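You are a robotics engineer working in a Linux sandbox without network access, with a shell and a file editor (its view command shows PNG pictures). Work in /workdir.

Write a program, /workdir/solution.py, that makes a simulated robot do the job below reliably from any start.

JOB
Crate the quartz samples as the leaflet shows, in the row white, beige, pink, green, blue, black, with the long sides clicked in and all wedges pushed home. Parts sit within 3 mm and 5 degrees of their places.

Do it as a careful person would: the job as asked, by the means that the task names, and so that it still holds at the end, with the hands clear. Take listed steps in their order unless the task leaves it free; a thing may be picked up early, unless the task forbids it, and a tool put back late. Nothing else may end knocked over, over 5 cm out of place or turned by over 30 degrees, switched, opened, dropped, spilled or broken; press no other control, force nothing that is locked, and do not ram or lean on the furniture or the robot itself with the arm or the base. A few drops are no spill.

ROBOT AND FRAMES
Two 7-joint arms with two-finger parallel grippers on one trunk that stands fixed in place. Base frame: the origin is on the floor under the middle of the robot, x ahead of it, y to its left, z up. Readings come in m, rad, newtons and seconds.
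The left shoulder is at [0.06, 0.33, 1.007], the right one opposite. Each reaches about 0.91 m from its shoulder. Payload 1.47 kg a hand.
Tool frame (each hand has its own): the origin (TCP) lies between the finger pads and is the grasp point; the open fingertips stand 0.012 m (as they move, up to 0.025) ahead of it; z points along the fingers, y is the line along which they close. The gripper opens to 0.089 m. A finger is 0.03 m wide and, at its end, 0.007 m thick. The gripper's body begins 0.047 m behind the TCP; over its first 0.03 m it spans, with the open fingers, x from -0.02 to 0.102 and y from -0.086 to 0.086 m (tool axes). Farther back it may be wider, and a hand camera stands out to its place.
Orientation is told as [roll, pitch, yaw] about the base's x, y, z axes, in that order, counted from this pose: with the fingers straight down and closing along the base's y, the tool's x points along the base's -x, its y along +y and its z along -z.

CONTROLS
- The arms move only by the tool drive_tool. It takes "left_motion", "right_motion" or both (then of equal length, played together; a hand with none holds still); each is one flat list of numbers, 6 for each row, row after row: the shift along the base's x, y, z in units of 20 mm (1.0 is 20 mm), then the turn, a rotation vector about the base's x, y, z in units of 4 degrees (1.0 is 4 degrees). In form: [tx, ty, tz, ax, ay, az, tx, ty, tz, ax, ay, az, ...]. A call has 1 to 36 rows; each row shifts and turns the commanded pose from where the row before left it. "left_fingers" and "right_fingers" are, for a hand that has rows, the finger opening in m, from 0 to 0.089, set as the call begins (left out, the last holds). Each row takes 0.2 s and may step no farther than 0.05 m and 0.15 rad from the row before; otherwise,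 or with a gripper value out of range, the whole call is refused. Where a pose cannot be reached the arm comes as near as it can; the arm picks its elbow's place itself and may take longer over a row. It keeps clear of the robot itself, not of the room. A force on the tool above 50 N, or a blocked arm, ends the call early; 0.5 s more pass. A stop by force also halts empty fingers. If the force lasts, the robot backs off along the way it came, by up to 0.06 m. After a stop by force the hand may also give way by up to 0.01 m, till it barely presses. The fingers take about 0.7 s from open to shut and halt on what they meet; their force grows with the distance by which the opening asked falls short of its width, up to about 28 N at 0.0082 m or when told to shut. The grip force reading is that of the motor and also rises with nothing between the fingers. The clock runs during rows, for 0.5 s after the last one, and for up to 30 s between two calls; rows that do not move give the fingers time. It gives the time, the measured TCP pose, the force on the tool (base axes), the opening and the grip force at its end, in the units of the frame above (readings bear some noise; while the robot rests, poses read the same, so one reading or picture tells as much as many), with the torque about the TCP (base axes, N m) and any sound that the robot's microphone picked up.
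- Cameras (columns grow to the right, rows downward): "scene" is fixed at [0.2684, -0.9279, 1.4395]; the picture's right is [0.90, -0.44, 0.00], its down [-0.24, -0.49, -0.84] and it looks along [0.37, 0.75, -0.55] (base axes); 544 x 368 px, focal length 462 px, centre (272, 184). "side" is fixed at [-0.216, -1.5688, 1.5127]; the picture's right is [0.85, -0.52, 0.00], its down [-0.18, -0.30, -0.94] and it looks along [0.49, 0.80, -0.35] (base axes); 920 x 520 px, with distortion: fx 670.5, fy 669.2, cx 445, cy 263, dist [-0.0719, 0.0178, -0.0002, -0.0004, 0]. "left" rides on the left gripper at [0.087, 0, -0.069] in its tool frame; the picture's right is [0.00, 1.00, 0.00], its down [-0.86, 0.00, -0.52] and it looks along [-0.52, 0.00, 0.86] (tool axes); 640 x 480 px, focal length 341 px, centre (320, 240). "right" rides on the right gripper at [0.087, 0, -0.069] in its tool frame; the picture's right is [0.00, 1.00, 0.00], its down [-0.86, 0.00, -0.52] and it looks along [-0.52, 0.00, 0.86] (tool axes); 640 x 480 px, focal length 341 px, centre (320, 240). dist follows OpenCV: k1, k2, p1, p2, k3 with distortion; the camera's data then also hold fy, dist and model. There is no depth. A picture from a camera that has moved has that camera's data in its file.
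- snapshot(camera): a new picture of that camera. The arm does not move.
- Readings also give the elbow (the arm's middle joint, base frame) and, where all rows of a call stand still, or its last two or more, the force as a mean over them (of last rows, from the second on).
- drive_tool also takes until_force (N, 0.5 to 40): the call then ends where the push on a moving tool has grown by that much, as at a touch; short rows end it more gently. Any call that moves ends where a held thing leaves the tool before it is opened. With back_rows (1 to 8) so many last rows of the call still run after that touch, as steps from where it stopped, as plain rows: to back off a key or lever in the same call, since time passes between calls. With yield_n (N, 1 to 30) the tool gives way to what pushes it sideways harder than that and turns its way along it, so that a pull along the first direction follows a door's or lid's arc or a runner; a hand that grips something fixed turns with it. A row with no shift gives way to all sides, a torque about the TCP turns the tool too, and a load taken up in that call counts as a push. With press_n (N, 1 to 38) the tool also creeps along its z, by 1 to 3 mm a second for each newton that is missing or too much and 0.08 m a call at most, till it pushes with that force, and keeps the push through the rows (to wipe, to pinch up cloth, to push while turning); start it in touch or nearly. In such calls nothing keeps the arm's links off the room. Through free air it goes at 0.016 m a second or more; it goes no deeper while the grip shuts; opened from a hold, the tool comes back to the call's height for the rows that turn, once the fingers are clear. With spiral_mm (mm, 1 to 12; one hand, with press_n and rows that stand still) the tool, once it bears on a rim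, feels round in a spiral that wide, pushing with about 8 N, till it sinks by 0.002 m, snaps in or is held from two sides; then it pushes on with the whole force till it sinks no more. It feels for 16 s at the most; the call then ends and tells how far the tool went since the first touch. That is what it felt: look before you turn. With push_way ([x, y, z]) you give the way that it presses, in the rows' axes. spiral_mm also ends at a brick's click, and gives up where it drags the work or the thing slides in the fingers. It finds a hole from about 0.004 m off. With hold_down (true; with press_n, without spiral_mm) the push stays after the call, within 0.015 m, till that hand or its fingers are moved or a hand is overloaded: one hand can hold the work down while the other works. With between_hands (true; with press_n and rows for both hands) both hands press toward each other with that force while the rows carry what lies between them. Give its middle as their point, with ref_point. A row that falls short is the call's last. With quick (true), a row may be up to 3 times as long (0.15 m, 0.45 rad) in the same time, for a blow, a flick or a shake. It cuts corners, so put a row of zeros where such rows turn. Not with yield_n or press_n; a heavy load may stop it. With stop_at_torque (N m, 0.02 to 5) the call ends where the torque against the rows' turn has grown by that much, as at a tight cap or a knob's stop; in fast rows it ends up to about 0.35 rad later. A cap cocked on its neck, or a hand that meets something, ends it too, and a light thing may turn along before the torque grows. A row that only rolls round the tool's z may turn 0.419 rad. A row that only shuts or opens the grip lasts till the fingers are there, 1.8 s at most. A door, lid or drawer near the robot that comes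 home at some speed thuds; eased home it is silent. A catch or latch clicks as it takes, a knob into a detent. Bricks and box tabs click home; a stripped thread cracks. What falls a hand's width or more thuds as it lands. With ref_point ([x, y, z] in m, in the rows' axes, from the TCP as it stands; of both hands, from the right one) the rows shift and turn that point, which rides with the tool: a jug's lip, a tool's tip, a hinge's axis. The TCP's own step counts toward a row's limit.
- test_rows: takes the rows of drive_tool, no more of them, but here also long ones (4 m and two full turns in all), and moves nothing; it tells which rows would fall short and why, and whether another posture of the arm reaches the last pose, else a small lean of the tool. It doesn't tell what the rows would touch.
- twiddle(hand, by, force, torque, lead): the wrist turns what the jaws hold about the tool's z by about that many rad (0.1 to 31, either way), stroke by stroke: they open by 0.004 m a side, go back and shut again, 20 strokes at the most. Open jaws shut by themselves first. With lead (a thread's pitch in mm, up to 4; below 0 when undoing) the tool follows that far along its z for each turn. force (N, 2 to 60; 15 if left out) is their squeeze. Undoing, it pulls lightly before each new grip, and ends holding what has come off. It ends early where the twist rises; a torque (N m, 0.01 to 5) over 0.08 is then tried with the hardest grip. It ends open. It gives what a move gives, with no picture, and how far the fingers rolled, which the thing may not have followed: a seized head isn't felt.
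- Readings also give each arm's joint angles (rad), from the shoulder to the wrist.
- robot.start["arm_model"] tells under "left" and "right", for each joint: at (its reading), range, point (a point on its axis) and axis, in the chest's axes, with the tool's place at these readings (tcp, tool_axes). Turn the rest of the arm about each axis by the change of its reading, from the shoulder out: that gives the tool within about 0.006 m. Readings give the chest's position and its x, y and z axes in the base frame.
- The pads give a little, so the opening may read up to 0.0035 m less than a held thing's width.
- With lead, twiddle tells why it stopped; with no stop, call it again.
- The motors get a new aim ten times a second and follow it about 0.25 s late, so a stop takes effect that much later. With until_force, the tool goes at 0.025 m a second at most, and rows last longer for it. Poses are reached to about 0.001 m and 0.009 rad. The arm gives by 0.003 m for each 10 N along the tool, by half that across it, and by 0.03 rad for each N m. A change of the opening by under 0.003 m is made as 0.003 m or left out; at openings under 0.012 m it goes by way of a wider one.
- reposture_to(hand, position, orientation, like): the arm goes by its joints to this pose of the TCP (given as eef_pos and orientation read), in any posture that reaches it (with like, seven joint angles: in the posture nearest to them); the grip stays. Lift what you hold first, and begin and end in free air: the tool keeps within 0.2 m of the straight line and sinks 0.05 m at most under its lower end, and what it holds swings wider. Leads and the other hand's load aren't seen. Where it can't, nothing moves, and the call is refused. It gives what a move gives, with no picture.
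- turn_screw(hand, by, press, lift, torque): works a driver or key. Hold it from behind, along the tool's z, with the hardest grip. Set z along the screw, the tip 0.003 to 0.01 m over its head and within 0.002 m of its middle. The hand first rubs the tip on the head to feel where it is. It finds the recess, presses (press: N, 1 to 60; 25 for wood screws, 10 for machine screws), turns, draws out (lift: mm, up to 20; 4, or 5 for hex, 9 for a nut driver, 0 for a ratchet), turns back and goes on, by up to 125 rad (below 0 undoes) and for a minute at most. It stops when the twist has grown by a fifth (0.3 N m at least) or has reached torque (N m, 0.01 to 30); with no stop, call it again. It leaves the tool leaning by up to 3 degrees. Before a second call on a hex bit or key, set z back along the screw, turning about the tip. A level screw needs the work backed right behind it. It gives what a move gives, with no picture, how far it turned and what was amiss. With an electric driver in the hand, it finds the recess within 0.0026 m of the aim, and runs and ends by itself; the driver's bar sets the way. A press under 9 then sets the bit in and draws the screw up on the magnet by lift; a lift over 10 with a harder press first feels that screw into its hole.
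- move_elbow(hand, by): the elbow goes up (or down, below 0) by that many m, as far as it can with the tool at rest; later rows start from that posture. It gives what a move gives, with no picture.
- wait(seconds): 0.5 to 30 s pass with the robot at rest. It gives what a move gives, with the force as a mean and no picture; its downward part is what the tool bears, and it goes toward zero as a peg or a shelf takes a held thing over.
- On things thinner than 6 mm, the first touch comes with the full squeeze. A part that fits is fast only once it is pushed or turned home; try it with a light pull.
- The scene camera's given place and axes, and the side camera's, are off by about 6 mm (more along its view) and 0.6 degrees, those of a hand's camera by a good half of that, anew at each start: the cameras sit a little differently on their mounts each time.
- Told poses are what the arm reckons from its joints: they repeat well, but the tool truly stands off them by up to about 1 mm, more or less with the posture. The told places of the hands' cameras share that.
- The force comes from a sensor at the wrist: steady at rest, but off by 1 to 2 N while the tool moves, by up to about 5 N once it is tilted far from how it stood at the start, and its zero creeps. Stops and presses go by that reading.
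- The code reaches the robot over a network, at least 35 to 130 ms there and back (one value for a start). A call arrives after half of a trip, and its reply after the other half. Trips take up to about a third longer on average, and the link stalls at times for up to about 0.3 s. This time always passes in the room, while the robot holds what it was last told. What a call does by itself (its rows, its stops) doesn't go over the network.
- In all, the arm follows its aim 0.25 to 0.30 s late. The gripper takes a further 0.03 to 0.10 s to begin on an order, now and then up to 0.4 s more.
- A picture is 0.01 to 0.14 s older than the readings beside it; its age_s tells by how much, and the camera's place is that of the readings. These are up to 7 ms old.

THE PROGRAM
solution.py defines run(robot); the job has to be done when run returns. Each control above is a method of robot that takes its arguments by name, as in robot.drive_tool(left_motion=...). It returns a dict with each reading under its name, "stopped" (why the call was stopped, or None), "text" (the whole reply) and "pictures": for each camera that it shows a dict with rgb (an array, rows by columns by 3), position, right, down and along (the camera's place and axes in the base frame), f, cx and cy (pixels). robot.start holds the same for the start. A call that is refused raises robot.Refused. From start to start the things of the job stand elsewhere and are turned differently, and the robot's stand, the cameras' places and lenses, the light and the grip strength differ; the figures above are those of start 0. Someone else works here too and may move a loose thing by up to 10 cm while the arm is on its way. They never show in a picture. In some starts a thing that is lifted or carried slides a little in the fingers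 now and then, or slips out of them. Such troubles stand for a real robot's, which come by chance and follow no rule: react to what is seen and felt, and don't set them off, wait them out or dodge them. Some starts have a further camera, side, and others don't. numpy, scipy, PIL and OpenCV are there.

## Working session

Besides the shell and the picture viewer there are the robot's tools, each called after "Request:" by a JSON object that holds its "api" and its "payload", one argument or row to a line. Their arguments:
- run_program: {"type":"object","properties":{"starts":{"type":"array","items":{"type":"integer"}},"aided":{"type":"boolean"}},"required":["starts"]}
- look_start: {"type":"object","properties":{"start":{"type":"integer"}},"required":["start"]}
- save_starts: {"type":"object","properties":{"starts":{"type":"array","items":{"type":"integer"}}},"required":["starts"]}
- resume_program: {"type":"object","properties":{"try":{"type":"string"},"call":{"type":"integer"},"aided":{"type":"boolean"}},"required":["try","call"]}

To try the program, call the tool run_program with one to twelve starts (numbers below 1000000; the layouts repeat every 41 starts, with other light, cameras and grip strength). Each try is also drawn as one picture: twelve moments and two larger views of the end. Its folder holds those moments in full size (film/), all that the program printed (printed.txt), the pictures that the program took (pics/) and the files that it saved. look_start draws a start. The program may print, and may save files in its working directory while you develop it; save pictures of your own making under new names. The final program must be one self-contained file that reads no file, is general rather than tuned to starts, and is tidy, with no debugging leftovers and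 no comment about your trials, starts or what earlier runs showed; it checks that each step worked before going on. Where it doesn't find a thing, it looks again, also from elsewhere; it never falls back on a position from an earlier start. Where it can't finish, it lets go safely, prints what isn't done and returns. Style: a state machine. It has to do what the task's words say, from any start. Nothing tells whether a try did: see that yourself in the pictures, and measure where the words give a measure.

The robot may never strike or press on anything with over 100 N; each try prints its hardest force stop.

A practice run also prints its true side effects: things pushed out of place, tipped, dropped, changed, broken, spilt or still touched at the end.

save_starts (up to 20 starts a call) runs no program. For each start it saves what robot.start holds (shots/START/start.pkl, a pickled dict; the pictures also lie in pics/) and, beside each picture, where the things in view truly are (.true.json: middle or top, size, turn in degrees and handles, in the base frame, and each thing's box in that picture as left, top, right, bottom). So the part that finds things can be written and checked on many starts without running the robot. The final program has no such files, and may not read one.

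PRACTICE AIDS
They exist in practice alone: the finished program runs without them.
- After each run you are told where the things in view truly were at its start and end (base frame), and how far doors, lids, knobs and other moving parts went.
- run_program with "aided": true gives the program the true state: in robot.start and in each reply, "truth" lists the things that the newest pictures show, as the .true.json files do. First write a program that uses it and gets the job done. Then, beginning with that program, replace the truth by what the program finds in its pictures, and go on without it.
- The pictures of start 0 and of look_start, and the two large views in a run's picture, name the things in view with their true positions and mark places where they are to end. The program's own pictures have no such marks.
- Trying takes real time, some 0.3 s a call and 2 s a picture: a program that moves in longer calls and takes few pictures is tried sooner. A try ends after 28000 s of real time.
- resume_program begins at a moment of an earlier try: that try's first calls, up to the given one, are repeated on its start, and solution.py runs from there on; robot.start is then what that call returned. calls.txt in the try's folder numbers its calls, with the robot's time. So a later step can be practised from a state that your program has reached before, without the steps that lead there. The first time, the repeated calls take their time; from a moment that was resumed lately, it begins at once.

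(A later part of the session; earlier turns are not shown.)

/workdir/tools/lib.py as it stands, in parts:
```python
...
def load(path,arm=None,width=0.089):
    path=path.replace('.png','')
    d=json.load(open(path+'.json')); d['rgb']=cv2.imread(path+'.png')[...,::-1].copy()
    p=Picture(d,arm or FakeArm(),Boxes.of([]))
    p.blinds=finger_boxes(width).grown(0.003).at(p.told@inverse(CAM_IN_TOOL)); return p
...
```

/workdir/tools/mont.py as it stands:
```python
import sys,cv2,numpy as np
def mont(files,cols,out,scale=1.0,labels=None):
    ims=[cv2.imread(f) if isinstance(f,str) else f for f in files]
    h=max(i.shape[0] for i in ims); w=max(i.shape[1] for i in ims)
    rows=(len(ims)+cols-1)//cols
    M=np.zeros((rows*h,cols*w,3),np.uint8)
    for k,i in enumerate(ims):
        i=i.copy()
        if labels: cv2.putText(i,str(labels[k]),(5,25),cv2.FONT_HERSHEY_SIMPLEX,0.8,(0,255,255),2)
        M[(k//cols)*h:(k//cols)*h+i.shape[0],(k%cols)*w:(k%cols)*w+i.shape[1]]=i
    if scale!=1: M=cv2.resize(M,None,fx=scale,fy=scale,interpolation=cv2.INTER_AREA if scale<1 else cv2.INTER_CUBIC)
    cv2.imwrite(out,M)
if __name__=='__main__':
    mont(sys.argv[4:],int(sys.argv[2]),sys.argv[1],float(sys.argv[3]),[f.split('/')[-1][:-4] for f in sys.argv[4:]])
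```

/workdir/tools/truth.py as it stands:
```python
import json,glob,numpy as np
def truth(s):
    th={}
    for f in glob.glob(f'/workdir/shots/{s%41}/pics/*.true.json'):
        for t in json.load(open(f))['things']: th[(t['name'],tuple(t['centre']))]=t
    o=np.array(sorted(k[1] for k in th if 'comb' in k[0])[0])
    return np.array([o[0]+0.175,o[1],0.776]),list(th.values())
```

```bash
cd /workdir; cat runs/013_start3/printed.txt | cut -c1-260 | tail -170
```

```text
-- carry
   #193 t=408.7 move_elbow pos=[593.9 421.3 901.9] left J=[ 22  28 -38  95  16  71 -20] None
   #194 t=417.0 l rows=36  pos=[573.6  31.5 913.4] F=[0.6, 0.4, -0.4] w=8.8 g=28.0 J=[ 50  32 -23  84   5  70 -63] 
   #195 t=417.9 l rows=1  pos=[573.6  31.7 913.4] F=[0.2, 0.7, -0.5] w=8.8 g=27.7 J=[ 50  32 -23  84   5  70 -63] 
   fit part [ 2.4  0.6  0.5 -0.3 -1.  -0.2] share 0.45 n 61 doubt [0.4 0.1 0.2 0.2 0.2 0.1]
   fit crate [-0.2  0.3  0.1  0.  -0.   0. ] share 0.60 n 204 doubt [0.1 0.2 0.1 0.  0.  0.1] crate-station [ 0.3  2.9 -0.1 -0.4]
-- lower
   #197 t=418.9 l rows=1  pos=[572.5  30.9 909. ] F=[0.2, 0.7, -0.7] w=8.8 g=27.9 J=[ 50  32 -23  84   4  70 -61] 
   at [ 0.9 -0.6 17.  -0.1  0.   0.1]
   #198 t=420.3 l rows=4 force=5 pos=[573.1  31.1 903.2] F=[0.0, 0.6, 1.3] w=8.8 g=28.3 J=[ 50  33 -23  85   4  69 -61] stopped in row 4 (left): FORCE
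   at [ 0.7  0.  11.2 -0.1  0.   0.2]
   at [ 0.7  0.  11.2 -0.1  0.   0.2]
   at [ 0.7  0.  11.2 -0.1  0.   0.2]
   #199 t=421.5 l rows=3 force=5 pos=[573.2  30.7 903.1] F=[0.1, 0.3, 1.2] w=8.8 g=27.6 J=[ 50  33 -23  84   4  69 -61] stopped in row 3 (left): FORCE
   at [ 1.1  0.1 11.1 -0.1  0.   0.1]
   #200 t=438.8 l rows=2 n=9 mm=3 way=[ 0  0 -1] pos=[573.2  30.  901.2] F=[-0.3, 0.0, 6.9] w=9.2 g=27.8 J=[ 48  33 -20  85   3  69 -61] the left tool went since the first touch: [0.0, -0.0007, -0.002]
   at [ 1.8 -0.1  9.2 -0.2  0.  -0.6]
   at [ 1.8 -0.1  9.2 -0.2  0.  -0.6]
   #201 t=439.9 l rows=3 force=5 pos=[573.3  30.  901.2] F=[0.7, 0.3, 0.8] w=8.8 g=28.0 J=[ 48  33 -20  85   3  69 -61] stopped in row 3 (left): FORCE
   at [ 1.8 -0.   9.2 -0.2  0.  -0.6]
   #202 t=457.2 l rows=2 n=9 mm=3 way=[ 0  0 -1] pos=[575.2  30.9 901.1] F=[-2.0, -5.4, 7.9] w=9.2 g=27.9 J=[ 47  32 -18  85   3  68 -62] the left tool went since the first touch: [0.0016, 0.0011, 0.0002]
   at [ 3.3  1.5  9.2 -0.3 -1.1 -1.1]
   at [ 3.3  1.5  9.2 -0.3 -1.1 -1.1]
   #203 t=458.3 l rows=3 force=5 pos=[575.8  30.8 901. ] F=[-0.1, -0.1, 1.4] w=9.2 g=27.5 J=[ 46  33 -18  84   3  69 -62] stopped in row 3 (left): FORCE
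   at [ 2.9  1.3  9.1 -0.7 -0.8 -0.9]
   #204 t=475.6 l rows=2 n=9 mm=5 way=[ 0  0 -1] pos=[576.3  25.9 899.2] F=[-1.6, 0.4, 7.7] w=9.2 g=28.0 J=[ 45  33 -16  83   2  69 -60] the left tool went since the first touch: [0.0003, -0.005, -0.0019]
   at [ 7.8  2.3  7.3 -0.6 -0.9  0.2]
Trouble in lower: the near long side doesn't go in
-- recover
   #205 t=476.8 l rows=2  pos=[573.4  34.5 907.3] F=[0.1, 0.5, -0.4] w=9.2 g=27.5 J=[ 45  31 -16  85   1  70 -60] 
-- carry
   #206 t=477.9 l rows=2  pos=[572.8  31.8 912.7] F=[0.2, 0.5, -0.6] w=8.8 g=28.2 J=[ 46  31 -17  84   0  70 -59] 
   fit part [-0.6  0.4 -1.3  0.1 -0.1 -0.1] share 0.46 n 65 doubt [0.2 0.1 0.2 0.4 0.3 0.1]
   fit crate [ 0.4  0.2  0.2  0.  -0.  -0.1] share 0.64 n 196 doubt [0.1 0.2 0.1 0.  0.  0.1] crate-station [ 0.7  3.1  0.1 -0.4]
-- lower
   #208 t=478.9 l rows=1  pos=[572.5  30.9 910.7] F=[0.0, 0.5, -0.6] w=8.8 g=27.6 J=[ 46  31 -17  84   0  70 -59] 
   at [ 0.5 -0.  17.2  0.2 -0.1  0.2]
   #209 t=480.7 l rows=5 force=5 pos=[573.5  30.8 899.4] F=[0.2, 0.4, 0.5] w=8.8 g=27.5 J=[ 45  32 -16  85   1  68 -59] stopped in row 5 (left): FORCE
   at [ 1.6  1.   6.   0.2 -0.6  0.1]
   at [ 1.6  1.   6.   0.2 -0.6  0.1]
   at [ 1.6  1.   6.   0.2 -0.6  0.1]
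   #210 t=481.8 l rows=2 force=5 pos=[574.2  30.8 899.5] F=[0.1, 0.2, 0.9] w=8.8 g=28.3 J=[ 45  32 -16  85   1  69 -59] stopped in row 2 (left): FORCE
   at [ 1.5  0.8  6.  -0.2 -0.5  0.1]
   #211 t=499.1 l rows=2 n=9 mm=3 way=[ 0  0 -1] pos=[574.6  30.3 898.7] F=[-2.2, -3.8, 8.4] w=9.2 g=28.4 J=[ 44  32 -14  84  -1  69 -60] the left tool went since the first touch: [0.0007, -0.0005, -0.0006]
   at [ 1.1  1.   5.2 -0.2 -0.1 -1.2]
   at [ 1.1  1.   5.2 -0.2 -0.1 -1.2]
   #212 t=500.3 l rows=2 force=5 pos=[575.1  30.7 898.7] F=[-0.3, -0.6, 1.0] w=9.2 g=28.1 J=[ 43  32 -14  84   0  69 -60] stopped in row 2 (left): FORCE
   at [ 1.1  1.2  5.2 -0.4 -0.3 -0.9]
   #213 t=517.6 l rows=2 n=9 mm=3 way=[ 0  0 -1] pos=[576.2  30.7 897.9] F=[-2.7, -4.4, 8.0] w=9.6 g=28.3 J=[ 42  32 -12  84  -1  69 -60] the left tool went since the first touch: [0.0013, 0.0, -0.0006]
   at [ 1.9  1.7  4.5 -0.6 -0.6 -1.5]
   at [ 1.9  1.7  4.5 -0.6 -0.6 -1.5]
   #214 t=518.8 l rows=2 force=5 pos=[576.2  30.7 897.8] F=[-0.9, 0.0, 1.1] w=9.2 g=27.7 J=[ 42  32 -12  84  -1  69 -59] stopped in row 2 (left): FORCE
   at [ 1.6  2.   4.3 -0.5 -0.5 -1. ]
   #215 t=536.1 l rows=2 n=9 mm=5 way=[ 0  0 -1] pos=[576.3  24.8 894.8] F=[-1.8, 1.9, 3.6] w=9.2 g=28.0 J=[ 41  33 -10  83  -1  69 -58] the left tool went since the first touch: [0.0001, -0.0056, -0.003]
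   at [ 8.1  2.   1.4 -0.6 -0.8  0. ]
-- click_in
   #216 t=538.0 l rows=6 n=16 n=2 way=[ 0  0 -1] pos=[573.3  29.  889. ] F=[-4.4, 5.3, 10.9] w=9.2 g=27.5 J=[ 41  32 -10  86  -2  67 -58] 
   at [ 4.3  0.2 -4.4 -0.1 -1.   0.1]
   #217 t=539.9 l rows=6 n=24 n=2 way=[ 0  0 -1] pos=[572.8  29.4 888.6] F=[-1.3, 2.0, 20.9] w=9.2 g=27.8 J=[ 41  32 -10  87  -2  66 -57] 
   at [ 3.9  0.6 -4.8  0.3 -1.   0.3]
   #218 t=541.8 l rows=6 n=31 n=2 way=[ 0  0 -1] pos=[572.6  30.  887.4] F=[-0.4, 1.1, 28.5] w=9.2 g=27.9 J=[ 41  31 -10  87  -2  65 -57] heard: snap
   at [ 3.2  1.5 -6.   0.8 -0.9  0.1]
   #219 t=543.2 l rows=4 n=2 n=2 way=[ 0  0 -1] pos=[571.5  30.6 887.5] F=[1.9, 0.0, 3.6] w=9.2 g=27.4 J=[ 41  32 -10  87  -2  66 -57] 
   at [ 2.4 -1.  -5.9  0.2 -0.8  0.2]
-- release
   #220 t=545.1 l rows=3 fingers=0.015 pos=[571.2  30.4 887.8] F=[-1.0, -0.1, 1.6] w=15.2 g=0.0 J=[ 41  31 -10  87  -2  66 -57] 
   #221 t=547.0 l rows=6  pos=[568.5  22.1 943.8] F=[0.3, 0.3, 0.9] w=15.6 g=0.2 J=[ 41  30 -10  80  -3  76 -57] 
   fit crate [-1.3  0.3  0.1  0.  -0.  -0. ] share 0.60 n 309 doubt [0.1 0.1 0.1 0.  0.  0.1] crate-station [-0.6  3.4  0.2 -0.4]
   fit part [-1.   0.  -0.5 -0.   0.2  0.3] share 0.68 n 85 doubt [0.6 0.3 0.5 0.3 0.3 0.1]
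-- choose
===== right end: left tilt16 lean0 tw0 x-4 z116 open33 cost1.3 real 449
   #223 t=552.6 l rows=22 fingers=0.033 pos=[670.  330.7 920.3] F=[0.7, 0.4, 0.8] w=33.5 g=0.1 J=[ 26  21 -28 106  15  40 -10] 
   fit part [-1.1  0.3 -0.3 -0.   0.   0. ] share 0.75 n 123 doubt [0.1 0.4 0.3 0.4 0.  0.1]
-- grip
   #225 t=554.0 l rows=3  pos=[677.4 329.8 892.8] F=[0.8, 0.0, 1.4] w=33.5 g=0.2 J=[ 24  24 -27 106  17  37 -11] 
   #226 t=556.1 l rows=7 force=4 pos=[686.1 330.8 862. ] F=[0.6, 0.1, 0.8] w=33.5 g=0.0 J=[ 22  29 -24 105  20  34 -13] 
   #227 t=557.7 l rows=3 fingers=0.0 pos=[685.6 330.4 861.9] F=[0.8, 0.5, 0.7] w=9.2 g=27.8 J=[ 22  29 -24 104  20  35 -13] 
   #228 t=559.2 l rows=4  pos=[686.  330.3 890.1] F=[0.9, 0.3, 0.0] w=8.8 g=27.9 J=[ 22  26 -25 103  18  38 -12] 
-- carry
   #229 t=565.2 l rows=26  pos=[ 621.1  -80.  1006.5] F=[0.7, 0.3, 0.0] w=8.8 g=27.5 J=[ 52  38 -21  63   4  68  35] 
   fit part [-2.8  0.   0.1  0.   1.6 -0. ] share 0.67 n 72 doubt [0.2 0.1 0.2 0.4 0.5 0.1]
   fit crate [-0.4 -0.2  0.1  0.  -0.   0. ] share 0.64 n 518 doubt [0.1 0.1 0.2 0.  0.  0. ] crate-station [-1.   3.1  0.4 -0.4]
-- lower
   #231 t=566.4 l rows=1  pos=[ 621.2  -81.4 1003. ] F=[0.6, 0.5, -0.1] w=8.8 g=27.6 J=[ 53  37 -22  65   3  65  35] 
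   at [ -0.3   0.3 110.6   0.3   0.1  -0.1]
   #232 t=570.0 l rows=23 force=5 pos=[621.9 -81.5 943.8] F=[0.8, 0.1, 0.0] w=8.8 g=27.7 J=[ 54  39 -21  73   3  57  36] stopped in row 14 (left): FORCE
   at [ 0.2  0.2 51.4  0.3  0.3 -0.1]
   at [ 0.2  0.2 51.4  0.3  0.3 -0.1]
   at [ 0.2  0.2 51.4  0.3  0.3 -0.1]
   #233 t=571.2 l rows=11 force=5 pos=[620.4 -81.9 941.6] F=[0.1, 0.4, 0.5] w=8.8 g=28.3 J=[ 54  39 -21  74   3  56  36] stopped in row 3 (left): FORCE
   at [-1.3 -0.2 49.2  0.3  0.3 -0.1]
   at [-1.3 -0.2 49.2  0.3  0.3 -0.1]
   at [-1.3 -0.2 49.2  0.3  0.3 -0.1]
   #234 t=572.3 l rows=11 force=5 pos=[620.4 -82.2 941.6] F=[0.2, 0.0, 0.3] w=8.8 g=27.7 J=[ 54  39 -21  74   3  56  36] stopped in row 3 (left): FORCE
   at [-1.3 -0.5 49.2  0.3  0.3 -0.1]
   #235 t=584.2 l rows=2 n=9 mm=3 way=[ 0  0 -1] pos=[612.6 -79.8 938.3] F=[-2.4, -7.9, 8.6] w=9.6 g=27.8 J=[ 54  35 -20  81   2  50  34] the left tool went since the first touch: [-0.0078, 0.0024, -0.0031]
   at [-6.  -0.8 46.  -0.9 -1.3 -3.2]
   at [-6.  -0.8 46.  -0.9 -1.3 -3.2]
   #236 t=585.4 l rows=10 force=5 pos=[612.5 -79.9 938.3] F=[0.4, -0.9, 1.0] w=9.2 g=27.9 J=[ 54  35 -20  81   1  50  35] stopped in row 3 (left): FORCE
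   at [-6.1 -1.2 46.  -1.  -1.3 -2.6]
   #237 t=602.6 l rows=2 n=9 mm=3 way=[ 0  0 -1] pos=[607.3 -79.5 935.9] F=[4.3, -6.1, 7.6] w=10.4 g=27.9 J=[ 53  33 -18  85   0  47  34] the left tool went since the first touch: [-0.0052, 0.0006, -0.0024]
   at [-9.6 -1.7 43.8 -1.3 -2.2 -4.9]
   at [-9.6 -1.7 43.8 -1.3 -2.2 -4.9]
   #238 t=603.8 l rows=10 force=5 pos=[607.2 -79.5 935.8] F=[0.7, -1.9, 1.0] w=9.6 g=28.0 J=[ 54  33 -19  85   0  47  36] stopped in row 3 (left): FORCE
   at [-9.8 -2.  43.7 -1.5 -2.2 -3.4]
   #239 t=611.5 l rows=2 n=9 mm=5 way=[ 0  0 -1] pos=[598.8 -78.3 935.8] F=[0.2, -0.5, 1.0] w=9.2 g=27.7 J=[ 54  30 -18  89  -1  45  34] the left tool went since the first touch: [-0.0085, 0.0014, -0.0001] | stopped in row 2 (left): it sank and bears again, or
   at [-17.4  -2.3  43.8  -2.1  -2.6  -5.7]
Trouble in lower: the right end doesn't go in
-- recover
   #240 t=614.1 l rows=10  pos=[ 616.1  -76.8 1004.4] F=[0.9, 0.3, -0.3] w=9.2 g=27.7 J=[ 51  30 -17  77   0  56  31] 
-- carry
   #241 t=616.2 l rows=7  pos=[ 621.1  -80.1 1007.6] F=[0.9, 0.3, -0.1] w=9.2 g=27.5 J=[ 51  36 -18  66   0  65  36] 
   fit part [ 0.2  0.2  1.3  0.1 -0.5 -0. ] share 0.64 n 73 doubt [0.2 0.1 0.2 0.5 0.4 0.1]
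   fit crate [-1.6  1.3  0.2  0.  -0.  -0.5] share 0.25 n 476 doubt [0.1 0.3 0.4 0.  0.  0.1] crate-station [-2.5  4.5  0.6 -0.9]
-- lower
   #243 t=617.2 l rows=1  pos=[ 622.3  -81.4 1001.4] F=[0.8, 0.1, 0.2] w=8.8 g=28.1 J=[ 50  37 -18  65   1  65  37] 
   at [  0.3  -0.7 110.2  -0.3  -0.    0.2]
   #244 t=618.6 l rows=23 force=5 pos=[622.2 -82.  995.9] F=[0.9, 0.1, 0.3] w=8.8 g=27.3 J=[ 50  37 -18  66   1  64  37] stopped in row 4 (left): FORCE
   at [  0.2  -1.1 104.7  -0.2  -0.    0.2]
   at [  0.2  -1.1 104.7  -0.2  -0.    0.2]
   at [  0.2  -1.1 104.7  -0.2  -0.    0.2]
   #245 t=619.9 l rows=22 force=5 pos=[622.6 -82.  994.3] F=[0.6, 0.4, 0.2] w=8.8 g=27.5 J=[ 50  37 -17  66   1  64  37] stopped in row 3 (left): FORCE
   at [  0.5  -0.9 103.1  -0.1   0.    0.2]
   at [  0.5  -0.9 103.1  -0.1   0.    0.2]
   at [  0.5  -0.9 103.1  -0.1   0.    0.2]
   #246 t=621.2 l rows=22 force=5 pos=[622.3 -81.7 993.9] F=[0.4, 0.4, 0.9] w=8.8 g=28.0 J=[ 50  37 -17  67   1  64  37] stopped in row 3 (left): FORCE
   at [  0.3  -0.8 102.7  -0.2  -0.    0.2]
   #247 t=638.5 l rows=2 n=9 mm=3 way=[ 0  0 -1] pos=[622.9 -80.9 943. ] F=[0.3, -0.3, 1.1] w=9.2 g=27.7 J=[ 49  36 -15  76   1  54  33] the left tool went since the first touch: [0.0002, 0.0007, -0.0509] | stopped in row 2 (left): it sank and bears again, or 
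   at [ 1.5 -1.6 51.8 -0.8 -0.4 -4.8]
   at [ 1.5 -1.6 51.8 -0.8 -0.4 -4.8]
   #248 t=639.7 l rows=11 force=5 pos=[623.1 -81.  942.9] F=[0.9, -0.2, 1.4] w=9.2 g=28.2 J=[ 49  36 -15  76   0  54  33] stopped in row 3 (left): FORCE
   at [ 1.8 -1.7 51.7 -0.8 -0.4 -4.8]
   #249 t=657.0 l rows=2 n=9 mm=3 way=[ 0  0 -1] pos=[623.5 -81.4 940.8] F=[-1.5, 0.9, 8.5] w=9.2 g=27.1 J=[ 49  37 -14  76   0  53  34] the left tool went since the first touch: [0.0005, -0.0004, -0.002]
   at [ 2.7 -1.8 49.7 -0.7 -0.7 -4.2]
   at [ 2.7 -1.8 49.7 -0.7 -0.7 -4.2]
   #250 t=658.2 l rows=11 force=5 pos=[623.4 -81.6 940.8] F=[0.3, 0.2, 1.3] w=9.2 g=27.6 J=[ 49  37 -14  76   0  53  34] stopped in row 3 (left): FORCE
   at [ 2.6 -1.8 49.7 -0.6 -0.7 -4.5]
   #251 t=675.5 l rows=2 n=9 mm=5 way=[ 0  0 -1] pos=[628.5 -76.1 939.7] F=[1.1, 3.2, 7.6] w=9.2 g=28.2 J=[ 48  37 -15  75  -1  54  37] the left tool went since the first touch: [0.0049, 0.0054, -0.0009]
   at [ 8.3  4.2 48.6 -0.5 -1.  -0.7]
Trouble in lower: the right end doesn't go in
-- recover
   #252 t=678.1 l rows=9  pos=[618.6 -82.2 999.8] F=[0.7, -0.1, 0.6] w=9.2 g=28.1 J=[ 49  35 -14  68  -1  63  38] 
-- carry
   #253 t=679.2 l rows=2  pos=[ 621.1  -81.5 1004.4] F=[0.4, 0.1, -0.1] w=9.2 g=27.6 J=[ 48  37 -14  65  -2  66  38] 
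   fit part [-3.6  0.3  2.3 -0.   2.   0.1] share 0.60 n 76 doubt [0.2 0.1 0.2 0.5 0.5 0.1]
   fit crate [ 0.6  1.3  0.   0.  -0.   1.7] share 0.16 n 422 doubt [0.2 0.3 0.4 0.  0.  0.1] crate-station [-0.3  4.5  0.4  1.3]
-- lower
   #255 t=680.2 l rows=1  pos=[622.6 -82.  999.9] F=[1.0, 0.4, 0.2] w=8.8 g=27.7 J=[ 49  36 -15  68  -3  62  38] 
   at [  0.2  -0.9 111.1  -0.2   0.3  -0.1]
   #256 t=681.7 l rows=23 force=5 pos=[622.8 -81.9 992.5] F=[0.4, 0.1, 0.7] w=9.2 g=27.7 J=[ 49  36 -15  69  -3  61  39] stopped in row 4 (left): FORCE
   at [  0.2  -0.6 103.7  -0.1   0.5  -0.1]
   at [  0.2  -0.6 103.7  -0.1   0.5  -0.1]
   at [  0.2  -0.6 103.7  -0.1   0.5  -0.1]
   #257 t=682.9 l rows=22 force=5 pos=[622.5 -81.2 991.8] F=[0.7, 0.2, 0.0] w=8.8 g=27.8 J=[ 49  36 -14  69  -3  61  39] stopped in row 3 (left): FORCE
   at [ -0.1   0.1 103.   -0.1   0.5  -0.1]
   #258 t=700.4 l rows=2 n=9 mm=3 way=[ 0  0 -1] pos=[623.  -83.8 991.1] F=[2.9, -0.2, 7.2] w=8.8 g=27.9 J=[ 49  35 -14  71  -4  60  39] the left tool went since the first touch: [0.0, -0.0027, -0.0007]
   at [  2.3  -2.7 102.3  -0.2  -0.5  -0.6]
   at [  2.3  -2.7 102.3  -0.2  -0.5  -0.6]
   #259 t=701.6 l rows=22 force=5 pos=[622.5 -83.9 991.4] F=[1.1, 0.1, 1.5] w=9.2 g=27.6 J=[ 49  35 -14  70  -4  60  39] stopped in row 3 (left): FORCE
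   at [  1.3  -2.7 102.6  -0.1  -0.2  -0.3]
   #260 t=718.8 l rows=2 n=9 mm=3 way=[ 0  0 -1] pos=[624.2 -86.1 990.7] F=[2.5, 2.4, 7.6] w=9.2 g=28.2 J=[ 49  36 -13  68  -5  61  41] the left tool went since the first touch: [0.0024, -0.0014, -0.0005]
   at [  3.1  -4.1 101.9   0.2  -0.3   1.3]
   at [  3.1  -4.1 101.9   0.2  -0.3   1.3]
   #261 t=720.0 l rows=21 force=5 pos=[624.1 -86.4 990.6] F=[1.3, 0.3, 1.8] w=8.8 g=28.3 J=[ 48  36 -13  69  -5  61  41] stopped in row 3 (left): FORCE
   at [  3.2  -5.2 101.8  -0.2  -0.4   0.7]
   #262 t=737.3 l rows=2 n=9 mm=5 way=[ 0  0 -1] pos=[625.6 -81.  990.2] F=[-3.1, 0.0, 8.5] w=8.8 g=28.2 J=[ 47  35 -12  71  -5  59  40] the left tool went since the first touch: [0.0018, 0.005, -0.0005]
   at [  5.4  -1.  101.5  -0.8  -0.7   0.4]
Trouble in lower: the right end doesn't go in
Not done: right end, left end, far batten, near batten, lid, far right wedge, far left wedge, near right wedge, near left wedge
real 831.6155006885529
```

View /workdir/runs/013_start3/ov_175.jpg

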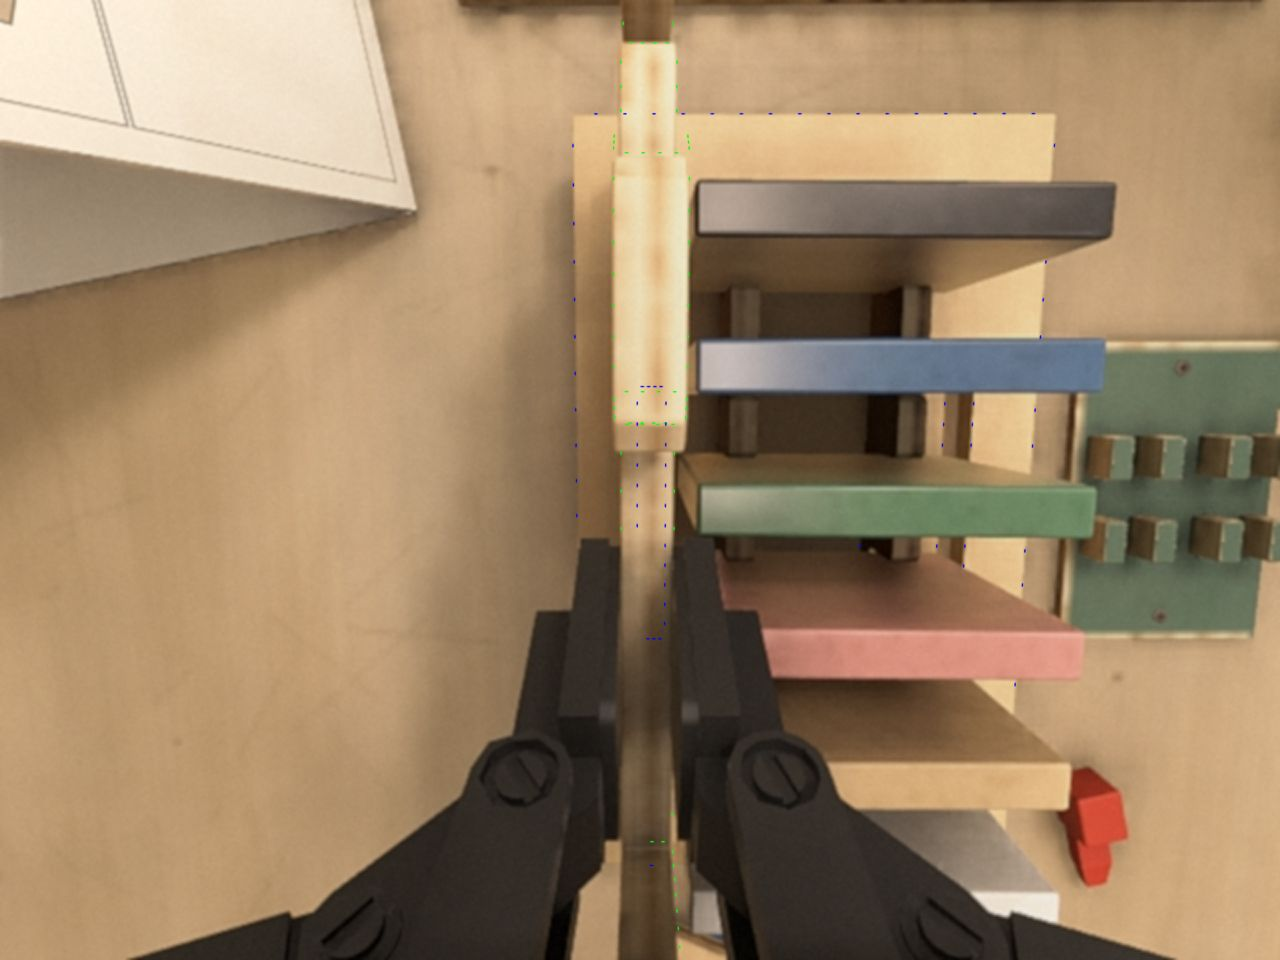

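View /workdir/runs/013_start3/ov_230.jpg

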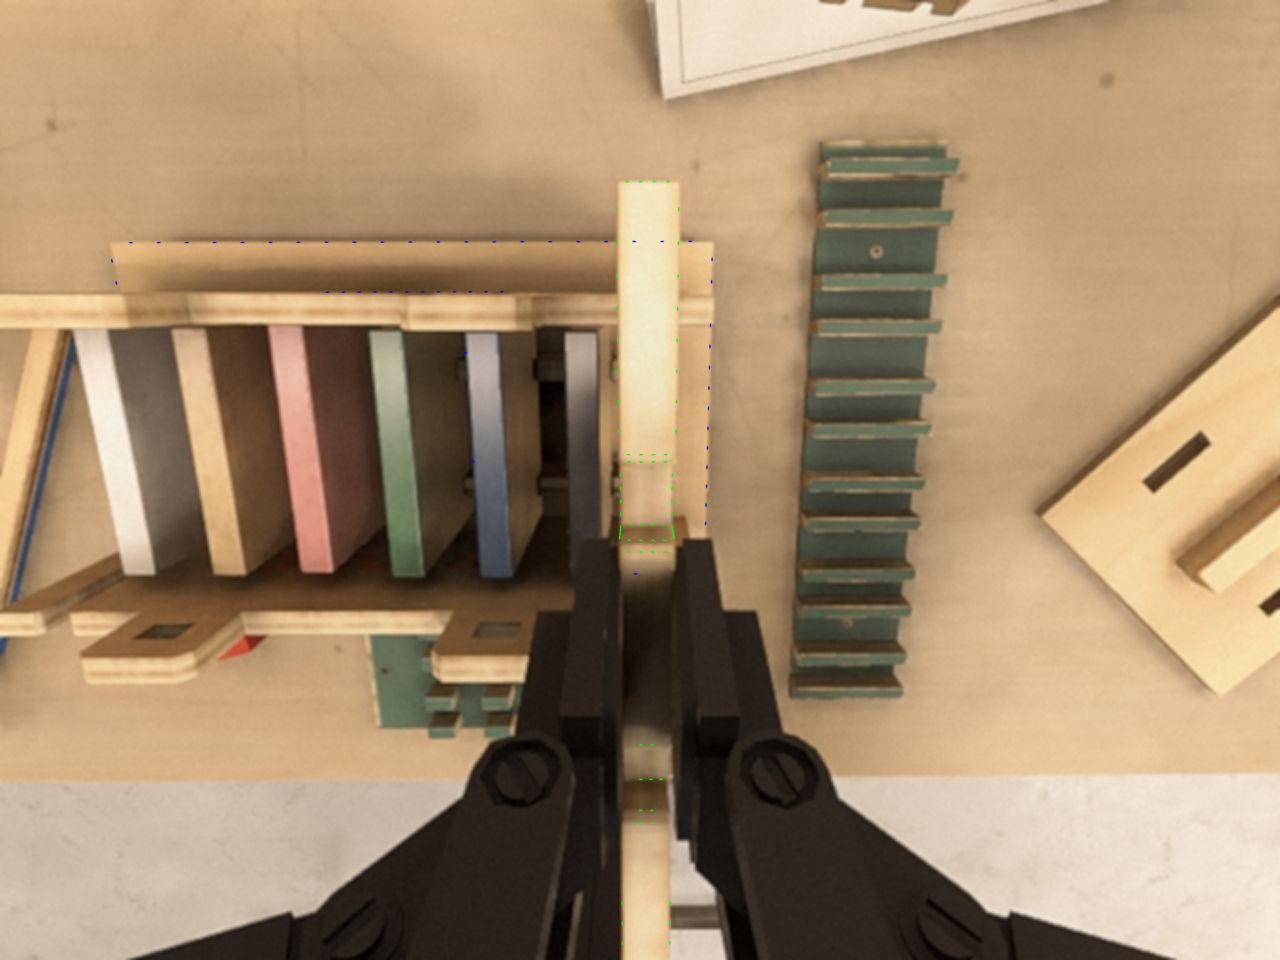

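```bash
cd /workdir; cat tools/lib.py; ls runs/013_start3/pics | head -80 | tr '\n' ' '; ls runs/011_start3/pics | tr '\n' ' '; python3 -c "
import pickle
for r in ('011','012','013'):
    st=pickle.load(open(f'runs/{r}_start3/states.pkl','rb')); print(r,[(k,v[0]) for k,v in st.items()])"; head -100 runs/013_start3/printed.txt | cut -c1-200
```

```text
import glob,json,pickle,sys,time
src=''.join(open(f).read() for f in sorted(glob.glob('/workdir/src/[a-x]_*.py')))
exec(compile(src,'core','exec'))
sys.path.insert(0,'/workdir/tools')
from truth import truth
from mont import mont
np.set_printoptions(precision=4,suppress=True,linewidth=160)
class FakeArm:
    def __init__(s): s.mount=np.eye(4); s.bias=np.zeros(3)
CAM_IN_TOOL=np.eye(4); CAM_IN_TOOL[:3,:3]=Rotation.from_matrix(np.array([[0,1,0],[-0.855,0,-0.519],[-0.519,0,0.855]]).T).as_matrix(); CAM_IN_TOOL[:3,3]=[0.087,0,-0.069]
def load(path,arm=None,width=0.089):
    path=path.replace('.png','')
    d=json.load(open(path+'.json')); d['rgb']=cv2.imread(path+'.png')[...,::-1].copy()
    p=Picture(d,arm or FakeArm(),Boxes.of([]))
    p.blinds=finger_boxes(width).grown(0.003).at(p.told@inverse(CAM_IN_TOOL)); return p
def draw(pic,items,obst=None,k=2):
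    im=cv2.resize(np.ascontiguousarray(pic.rgb[...,::-1]),None,fx=k,fy=k,interpolation=cv2.INTER_CUBIC)
    for it in items:
        shape,pose=it[:2]; col=it[2] if len(it)>2 else (0,255,0)
        idx=visible_edges(pic,shape,pose,obst or Boxes.of([]))
        if len(idx):
            px,n=edge_lines(pic,shape,pose,idx)
            for p,nn in zip(px,n):
                t=np.array([nn[1],-nn[0]])*1.5; a=((p+0.5)*k-0.5+t)*16; b=((p+0.5)*k-0.5-t)*16
                cv2.line(im,tuple(a.astype(int)),tuple(b.astype(int)),col,1,cv2.LINE_AA,4)
    return im
def robot_of(s):
    class R: start=pickle.load(open(f'/workdir/shots/{s}/start.pkl','rb'))
    return R
def part_from_truth(t):
    c=np.array(t['centre']); n=t['name']; yaw=t['yaw']*DEG
    if 'wedge' in n:
        p=frame(c,(0,0,yaw+np.pi/2))@frame((-0.015,0,-0.010)); return Part(WEDGE,p)
    if 'batten' in n: return Part(BATTEN,frame(c,(0,0,yaw))@frame((0,0,-0.0075)))
    if 'lid' in n: return Part(LID,frame(c,(0,0,yaw))@frame((0,0,-0.0135)))
def true_scene(s):
    P,th=truth(s); sc=Scene(frame(P),frame(P),[],None,True)
    for k,st in((COMB,COMB_STANDS),(SIDE,SIDE_STANDS),(END,END_STANDS)): sc.parts+=[Part(k,sc.station@x,sunk=22) for x in st]
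    sc.parts+=[Part(SAMPLE,sc.station@x,c,22) for x,c in zip(SAMPLE_STANDS,'beige green black white blue pink'.split())]
    for t in th:
        p=part_from_truth(t)
        if p: p.pose[2,3]=0.74; sc.parts.append(p)
    return sc
def survey_of(run):
    s=int(run.split('start')[1]); cal=pickle.load(open(f'/workdir/runs/{run}/cal.pkl','rb'))
    arms={}
    for n in cal:
        a=FakeArm(); a.mount=cal[n][0]; a.bias=cal['left'][1][:3,3]-cal[n][1][:3,3]; arms[n]=a
    pics=[load(f,arms[f.split('_')[-1][:-4]]) for f in sorted(glob.glob(f'/workdir/runs/{run}/pics/*_left.png')+glob.glob(f'/workdir/runs/{run}/pics/*_right.png')) if '/000_' not in f]
    tr=true_scene(s); sc=Scene(cal['left'][1],cal['left'][1],[],None,True)
    for k,st in((COMB,COMB_STANDS),(SIDE,SIDE_STANDS),(END,END_STANDS),(SAMPLE,SAMPLE_STANDS)): sc.parts+=[Part(k,sc.station@x,sunk=22) for x in st]
    return sc,pics,tr
RUNS='007_start8 007_start29 009_start18 009_start12 009_start22 009_start25 009_start33 009_start34 009_start3 010_start36'.split()
100_left.json 100_left.png 105_right.json 105_right.png 112_right.json 112_right.png 118_right.json 118_right.png 123_left.json 123_left.png 130_left.json 130_left.png 135_left.json 135_left.png 140_right.json 140_right.png 146_right.json 146_right.png 152_right.json 152_right.png 155_right.json 155_right.png 162_right.json 162_right.png 168_right.json 168_right.png 170_right.json 170_right.png 178_right.json 178_right.png 183_right.json 183_right.png 185_right.json 185_right.png 192_right.json 192_right.png 197_right.json 197_right.png 202_left.json 202_left.png 211_left.json 211_left.png 223_left.json 223_left.png 225_left.json 225_left.png 234_left.json 234_left.png 247_left.json 247_left.png 264_left.json 264_left.png 266_left.json 266_left.png 272_left.json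 272_left.png 286_left.json 286_left.png 299_left.json 299_left.png 000_left.json 000_left.png 000_right.json 000_right.png 000_scene.json 000_scene.png 000_side.json 000_side.png 006_left.json 006_left.png 008_left.json 008_left.png 011_left.json 011_left.png 013_left.json 013_left.png 016_left.json 016_left.png 019_left.json 019_left.png 021_left.json 021_left.png 024_left.json 024_left.png 026_left.json 026_left.png 030_right.json 030_right.png 032_right.json 032_right.png 035_right.json 035_right.png 037_right.json 037_right.png 040_right.json 040_right.png 043_right.json 043_right.png 045_right.json 045_right.png 048_right.json 048_right.png 052_left.json 052_left.png 063_left.json 063_left.png 066_left.json 066_left.png 075_left.json 075_left.png 082_left.json 082_left.png 085_left.json 085_left.png 011 [(37, 'approach'), (40, 'grip'), (44, 'carry'), (45, 'put_down'), (49, 'approach'), (51, 'grip'), (55, 'carry'), (58, 'lower'), (61, 'release'), (64, 'approach'), (66, 'grip'), (71, 'recover')]
012 [(64, 'choose'), (66, 'grip'), (70, 'carry'), (72, 'lower'), (74, 'release'), (77, 'choose'), (80, 'grip'), (84, 'carry'), (85, 'recover'), (86, 'recover'), (87, 'recover')]
013 [(77, 'choose'), (81, 'grip'), (85, 'carry'), (87, 'lower'), (89, 'release'), (92, 'choose'), (96, 'grip'), (100, 'carry'), (102, 'lower'), (104, 'release'), (107, 'choose'), (111, 'grip'), (115, 'carry'), (117, 'lower'), (119, 'release'), (122, 'choose'), (125, 'grip'), (129, 'carry'), (131, 'lower'), (133, 'release'), (136, 'choose'), (138, 'grip'), (142, 'carry'), (145, 'lower'), (147, 'release'), (150, 'choose'), (152, 'grip'), (156, 'carry'), (158, 'lower'), (160, 'release'), (163, 'choose'), (167, 'grip'), (171, 'carry'), (175, 'lower'), (180, 'click_in'), (183, 'release'), (186, 'choose'),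 (188, 'grip'), (192, 'carry'), (196, 'lower'), (204, 'recover'), (205, 'carry'), (207, 'lower'), (215, 'click_in'), (219, 'release'), (222, 'choose'), (224, 'grip'), (228, 'carry'), (230, 'lower'), (239, 'recover'), (240, 'carry'), (242, 'lower'), (251, 'recover'), (252, 'carry'), (254, 'lower')]
-- choose
===== white sample: right tilt16 lean0 tw0 x-3 z79 open36 cost0.6 real 0
   #78 t=185.8 l rows=18  pos=[ 549.3  560.8 1070.1] F=[0.3, 0.5, 0.2] w=14.8 g=0.0 J=[ 23  18 -59  87  17  82 -14] 
   #79 t=187.4 move_elbow pos=[ 449.1 -499.2 1119.2] right J=[ -5 -24 -17 120  -1  67 -22] None
   #80 t=191.7 r rows=18 fingers=0.036 pos=[ 624.2 -214.6  883.1] F=[-0.1, -0.1, 0.1] w=36.4 g=0.1 J=[ 11  24  -5 101  22  56 -96] 
   fit part [ 0.3 -0.8  0.1  0.   0.   0.3] share 0.67 n 39 doubt [0.3 0.4 0.5 0.5 0.  0.4]
-- grip
   #82 t=193.2 r rows=3  pos=[ 626.2 -206.2  854.1] F=[0.0, 0.0, 0.1] w=36.4 g=0.1 J=[ 11  27  -4 102  23  52 -97] 
   #83 t=195.1 r rows=6 force=4 pos=[ 626.1 -198.2  825.6] F=[0.0, -0.2, 0.1] w=36.4 g=0.0 J=[ 11  30  -3 102  24  48 -98] 
   #84 t=196.8 r rows=3 fingers=0.0 pos=[ 626.2 -198.   826.1] F=[-0.3, 1.1, 1.1] w=12.0 g=27.6 J=[ 11  30  -3 102  24  48 -98] 
   #85 t=198.2 r rows=4  pos=[ 625.5 -198.7  853.5] F=[-0.3, -0.3, -2.1] w=12.0 g=27.8 J=[ 11  27  -4 102  23  52 -96] 
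-- carry
   #86 t=204.4 r rows=27  pos=[623.2 105.  895.9] F=[0.1, 0.1, -1.9] w=12.0 g=28.0 J=[ 54  45 -21  70   5  54  38] 
   fit part [-0.8  0.5 -0.9  0.  -0.5  0.1] share 0.87 n 20 doubt [0.5 0.3 1.9 0.5 0.2 0.4]
   fit crate [ 0.2 -0.2  0.  -0.   0.  -0.2] share 0.61 n 657 doubt [0.1 0.1 0.2 0.  0.  0.1] crate-station [ 0.8  2.1 -0.2 -0.3]
-- lower
   #88 t=205.4 r rows=1  pos=[625.5 104.1 893. ] F=[-0.1, 0.1, -2.0] w=12.0 g=27.2 J=[ 53  46 -21  69   6  55  38] 
   at [ 0.3  0.7 28.2  0.3 -0.1 -0.1]
   #89 t=207.6 r rows=7 force=5 pos=[625.7 104.  863.7] F=[-0.1, -0.5, 1.7] w=12.0 g=27.4 J=[ 53  48 -20  71   6  51  38] 
   at [ 0.5  0.5 -1.1  0.2 -0.1 -0.1]
   at [ 0.5  0.5 -1.1  0.2 -0.1 -0.1]
-- release
   #90 t=209.1 r rows=3 fingers=0.018 pos=[625.5 104.  862. ] F=[0.0, -0.1, 0.1] w=17.5 g=0.1 J=[ 53  48 -20  71   6  51  38] 
   #91 t=211.0 r rows=6  pos=[609.6 104.2 919.3] F=[0.2, -0.1, -0.1] w=17.5 g=0.0 J=[ 55  42 -21  72   4  56  39] 
   fit crate [-0.3  0.1 -0.  -0.   0.   0.1] share 0.61 n 750 doubt [0.1 0.1 0.2 0.  0.  0.1] crate-station [ 0.5  2.2 -0.2 -0.3]
   fit part [ 0.8  0.3 -0.4 -0.1 -0.3 -0.6] share 0.92 n 39 doubt [0.2 1.1 0.5 1.6 0.2 0.3]
-- choose
===== beige sample: left tilt-8 lean0 tw0 x1 z78 open36 cost0.1 real 18
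   #93 t=216.4 r rows=21  pos=[ 548.1 -560.9 1070.5] F=[0.1, 0.0, -0.2] w=17.5 g=0.1 J=[ 19  15 -52  88  13  80 -12] 
   #94 t=217.7 move_elbow pos=[ 549.5  559.7 1070.3] left J=[ 10  13 -41  87  10  80  -9] None
   #95 t=223.0 l rows=23 fingers=0.036 pos=[ 476.5 -184.6  883.5] F=[0.0, 0.2, 0.2] w=36.0 g=0.1 J=[ 49  37   1  80   6  57 -43] 
   fit part [ 0.   0.6 -0.1 -0.  -0.   0.7] share 0.61 n 39 doubt [0.2 0.4 0.7 0.5 0.  0.3]
-- grip
   #97 t=224.7 l rows=4  pos=[ 476.  -189.1  853.9] F=[0.4, 0.4, 0.2] w=36.0 g=0.0 J=[ 49  40   1  81   6  53 -43] 
   #98 t=226.8 l rows=6 force=4 pos=[ 477.2 -193.2  825.1] F=[0.1, -0.1, 0.1] w=36.0 g=0.0 J=[ 49  43   1  80   5  51 -43] 
   #99 t=228.2 l rows=3 fingers=0.0 pos=[ 476.9 -193.1  824.5] F=[-0.3, 0.6, 0.3] w=12.0 g=27.5 J=[ 49  43   1  80   6  51 -43] 
   #100 t=229.7 l rows=4  pos=[ 477.2 -193.   852.3] F=[0.2, 0.7, -2.3] w=12.0 g=27.9 J=[ 51  41  -1  79   7  54 -43] 
-- carry
   #101 t=235.4 l rows=25  pos=[626.4  71.7 894.2] F=[0.4, 0.0, -1.4] w=12.0 g=28.4 J=[ 45  30 -24  93  10  52  19] 
   fit part [-1.4 -0.3 -0.1  0.1  0.3  0. ] share 0.84 n 33 doubt [0.1 0.3 0.3 0.4 0.2 0.4]
   fit crate [-0.3 -0.1 -0.2 -0.   0.   0. ] share 0.66 n 627 doubt [0.1 0.1 0.1 0.  0.  0. ] crate-station [ 0.2  2.1 -0.4 -0.3]
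-- lower
   #103 t=236.5 l rows=1  pos=[625.   70.6 890.4] F=[0.4, 0.1, -1.4] w=12.0 g=27.7 J=[ 45  30 -24  93  11  52  19] 
   at [-0.1  0.6 28.1 -0.1  0.1 -0. ]
   #104 t=239.0 l rows=7 force=5 pos=[625.   71.7 862.3] F=[0.3, 0.3, -1.0] w=12.0 g=27.6 J=[ 45  32 -23  95  12  48  18] stopped in row 7 (left): FORCE
   at [-0.1 -0.5 -0.  -0.1  0.1  0.1]
   at [-0.1 -0.5 -0.  -0.1  0.1  0.1]
-- release
   #105 t=240.5 l rows=3 fingers=0.018 pos=[625.   71.7 862.3] F=[0.4, 0.6, 0.4] w=17.5 g=0.1 J=[ 45  32 -23  95  12  48  18] 
   #106 t=242.4 l rows=6  pos=[616.9  71.5 921.2] F=[0.1, 0.2, 0.4] w=17.5 g=0.0 J=[ 46  27 -24  93   9  56  20] 
   fit crate [ 0.4 -0.4  0.2 -0.   0.   0. ] share 0.64 n 670 doubt [0.1 0.1 0.1 0.  0.  0. ] crate-station [ 0.5  1.8 -0.2 -0.3]
   fit part [-0.2 -0.1 -0.6  0.3  0.5 -0.1] share 0.84 n 39 doubt [0.2 1.1 0.6 1.6 0.2 0.3]
-- choose
===== pink sample: right tilt8 lean0 tw0 x-1 z78 open36 cost0.6 real 38
   #108 t=246.6 l rows=16  pos=[ 550.5  559.4 1071. ] F=[0.3, 0.5, 0.5] w=17.5 g=0.0 J=[ 15  15 -48  87  13  81 -11] 
   #109 t=247.6 move_elbow pos=[ 548.1 -560.6 1070.4] right J=[ 19  15 -52  88  13  80 -11] None
   #110 t=252.1 r rows=19 fingers=0.036 pos=[ 725.9 -205.3  883.3] F=[0.1, 0.1, 0.2] w=35.6 g=0.0 J=[ 17  48 -16  63  21  71 -90] 
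   fit part [-0.5 -0.9 -0.   0.   0.   0.7] share 0.56 n 39 doubt [0.2 0.4 0.7 0.5 0.  0.3]
-- grip
   #112 t=253.8 r rows=4  pos=[ 725.7 -200.3  854.1] F=[0.0, 0.0, 0.1] w=35.6 g=0.0 J=[ 18  48 -15  66  21  67 -92] 
   #113 t=255.7 r rows=6 force=4 pos=[ 726.6 -197.5  823.8] F=[-0.2, -0.1, 0.2] w=35.6 g=0.0 J=[ 18  51 -15  66  21  64 -92] 
   #114 t=257.3 r rows=3 fingers=0.0 pos=[ 726.6 -198.5  823.7] F=[-0.3, 0.5, 0.5] w=12.0 g=27.7 J=[ 18  51 -15  66  21  64 -92] 
   #115 t=258.8 r rows=4  pos=[ 726.4 -198.3  851.5] F=[0.0, 0.2, -2.1] w=12.0 g=28.2 J=[ 19  50 -17  64  22  68 -92] 
-- carry
   #116 t=265.1 r rows=28  pos=[623.2  38.  893.3] F=[0.0, 0.1, -1.9] w=12.0 g=27.7 J=[ 57  44 -34  75  21  61  23] 
   fit part [ 0.3  0.6  1.3  0.3 -0.2 -0. ] share 0.84 n 36 doubt [0.4 0.2 1.1 0.2 0.2 0.3]
   fit crate [ 0.6  0.6  0.5  0.   0.  -0.1] share 0.61 n 534 doubt [0.1 0.1 0.1 0.  0.  0.1] crate-station [ 1.1  2.3  0.3 -0.4]
-- lower
   #118 t=266.2 r rows=1  pos=[624.   38.7 889.8] F=[0.0, 0.0, -2.0] w=12.0 g=28.0 J=[ 58  45 -36  74  23  62  23] 
   at [ 0.4  0.4 29.1  0.1 -0.2 -0.3]
   #119 t=268.5 r rows=7 force=5 pos=[623.1  38.6 861.7] F=[-0.3, -0.1, -1.6] w=12.0 g=27.6 J=[ 58  47 -35  76  24  58  23] stopped in row 7 (right): FORCE
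   at [-0.5  0.3  1.   0.1 -0.2 -0.3]
   at [-0.5  0.3  1.   0.1 -0.2 -0.3]
-- release
   #120 t=270.0 r rows=3 fingers=0.018 pos=[623.2  38.7 861.7] F=[0.1, -0.1, -0.1] w=17.5 g=0.1 J=[ 58  47 -35  76  24  58  23] 
   #121 t=271.9 r rows=6  pos=[615.7  39.  921.4] F=[0.4, -0.2, -0.3] w=17.5 g=0.1 J=[ 59  42 -36  74  21  65  24] 
   fit crate [-0.1  0.2 -0.2 -0.   0.   0. ] share 0.60 n 598 doubt [0.1 0.1 0.2 0.  0.  0.1] crate-station [ 1.   2.6  0.1 -0.4]
   fit part [-0.5  0.2 -0.6 -0.2 -0.5 -0.4] share 0.85 n 39 doubt [0.3 1.1 0.5 1.6 0.2 0.3]
-- choose
===== green sample: right tilt8 lean0 tw0 x-1 z78 open36 cost0.1 real 61
   #123 t=273.4 move_elbow pos=[615.6  39.  920.9] right J=[ 56  40 -30  74  17  64  27] None
   #124 t=277.3 r rows=16 fingers=0.036 pos=[ 525.  -204.1  884.3] F=[-0.1, 0.1, 0.0] w=35.6 g=0.1 J=[ 33   7 -21 124  14  48 -88] 
   fit part [-0.9 -0.7  0.1  0.  -0.   0.1] share 0.50 n 39 doubt [0.3 0.4 0.7 0.5 0.  0.4]
-- grip
   #126 t=279.0 r rows=4  pos=[ 526.9 -201.8  853.6] F=[0.1, 0.0, 0.0] w=35.6 g=0.1 J=[ 32  11 -20 124  17  45 -89] 
   #127 t=280.8 r rows=6 force=4 pos=[ 525.5 -197.6  824. ] F=[0.1, -0.1, -0.1] w=35.6 g=0.0 J=[ 32  15 -19 125  19  41 -91] 
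   #128 t=282.5 r rows=3 fingers=0.0 pos=[ 525.6 -197.6  824.1] F=[0.6, 0.1, 0.2] w=12.0 g=28.0 J=[ 32  15 -19 125  19  41 -91] 
   #129 t=284.0 r rows=4  pos=[ 525.3 -197.7  852.4] F=[0.1, -0.2, -2.2] w=12.0 g=27.6 J=[ 32  11 -19 125  16  45 -89] 
-- carry
   #130 t=290.3 r rows=28  pos=[624.8   5.9 894.3] F=[0.3, -0.1, -2.1] w=12.0 g=28.3 J=[ 51  38 -27  81  14  58  24] 
   fit part [ 1.3  0.   0.2 -0.4 -1.1  0. ] share 0.55 n 47 doubt [0.5 0.3 1.7 0.2 1.  0.4]
   fit crate [-0.2 -0.2  0.1  0.   0.  -0. ] share 0.61 n 393 doubt [0.1 0.1 0.2 0.  0.  0.1] crate-station [ 0.8  2.4  0.1 -0.4]
-- lower
   #132 t=291.4 r rows=1  pos=[624.7   5.3 889.7] F=[0.2, 0.1, -2.2] w=12.0 g=27.8 J=[ 50  39 -26  80  15  58  24] 
   at [-0.   0.2 27.7  0.  -0.1 -0.1]
   #133 t=293.8 r rows=7 force=5 pos=[625.3   4.6 862.6] F=[0.0, -0.2, -1.7] w=12.0 g=28.5 J=[ 51  41 -27  82  17  55  23] stopped in row 7 (right): FORCE
   at [ 0.6 -0.5  0.6  0.  -0.1 -0.1]
   at [ 0.6 -0.5  0.6  0.  -0.1 -0.1]
-- release
   #134 t=295.3 r rows=3 fingers=0.018 pos=[625.3   4.5 862.5] F=[0.2, -0.4, -0.2] w=17.5 g=0.0 J=[ 51  41 -27  82  17  55  23] 
```

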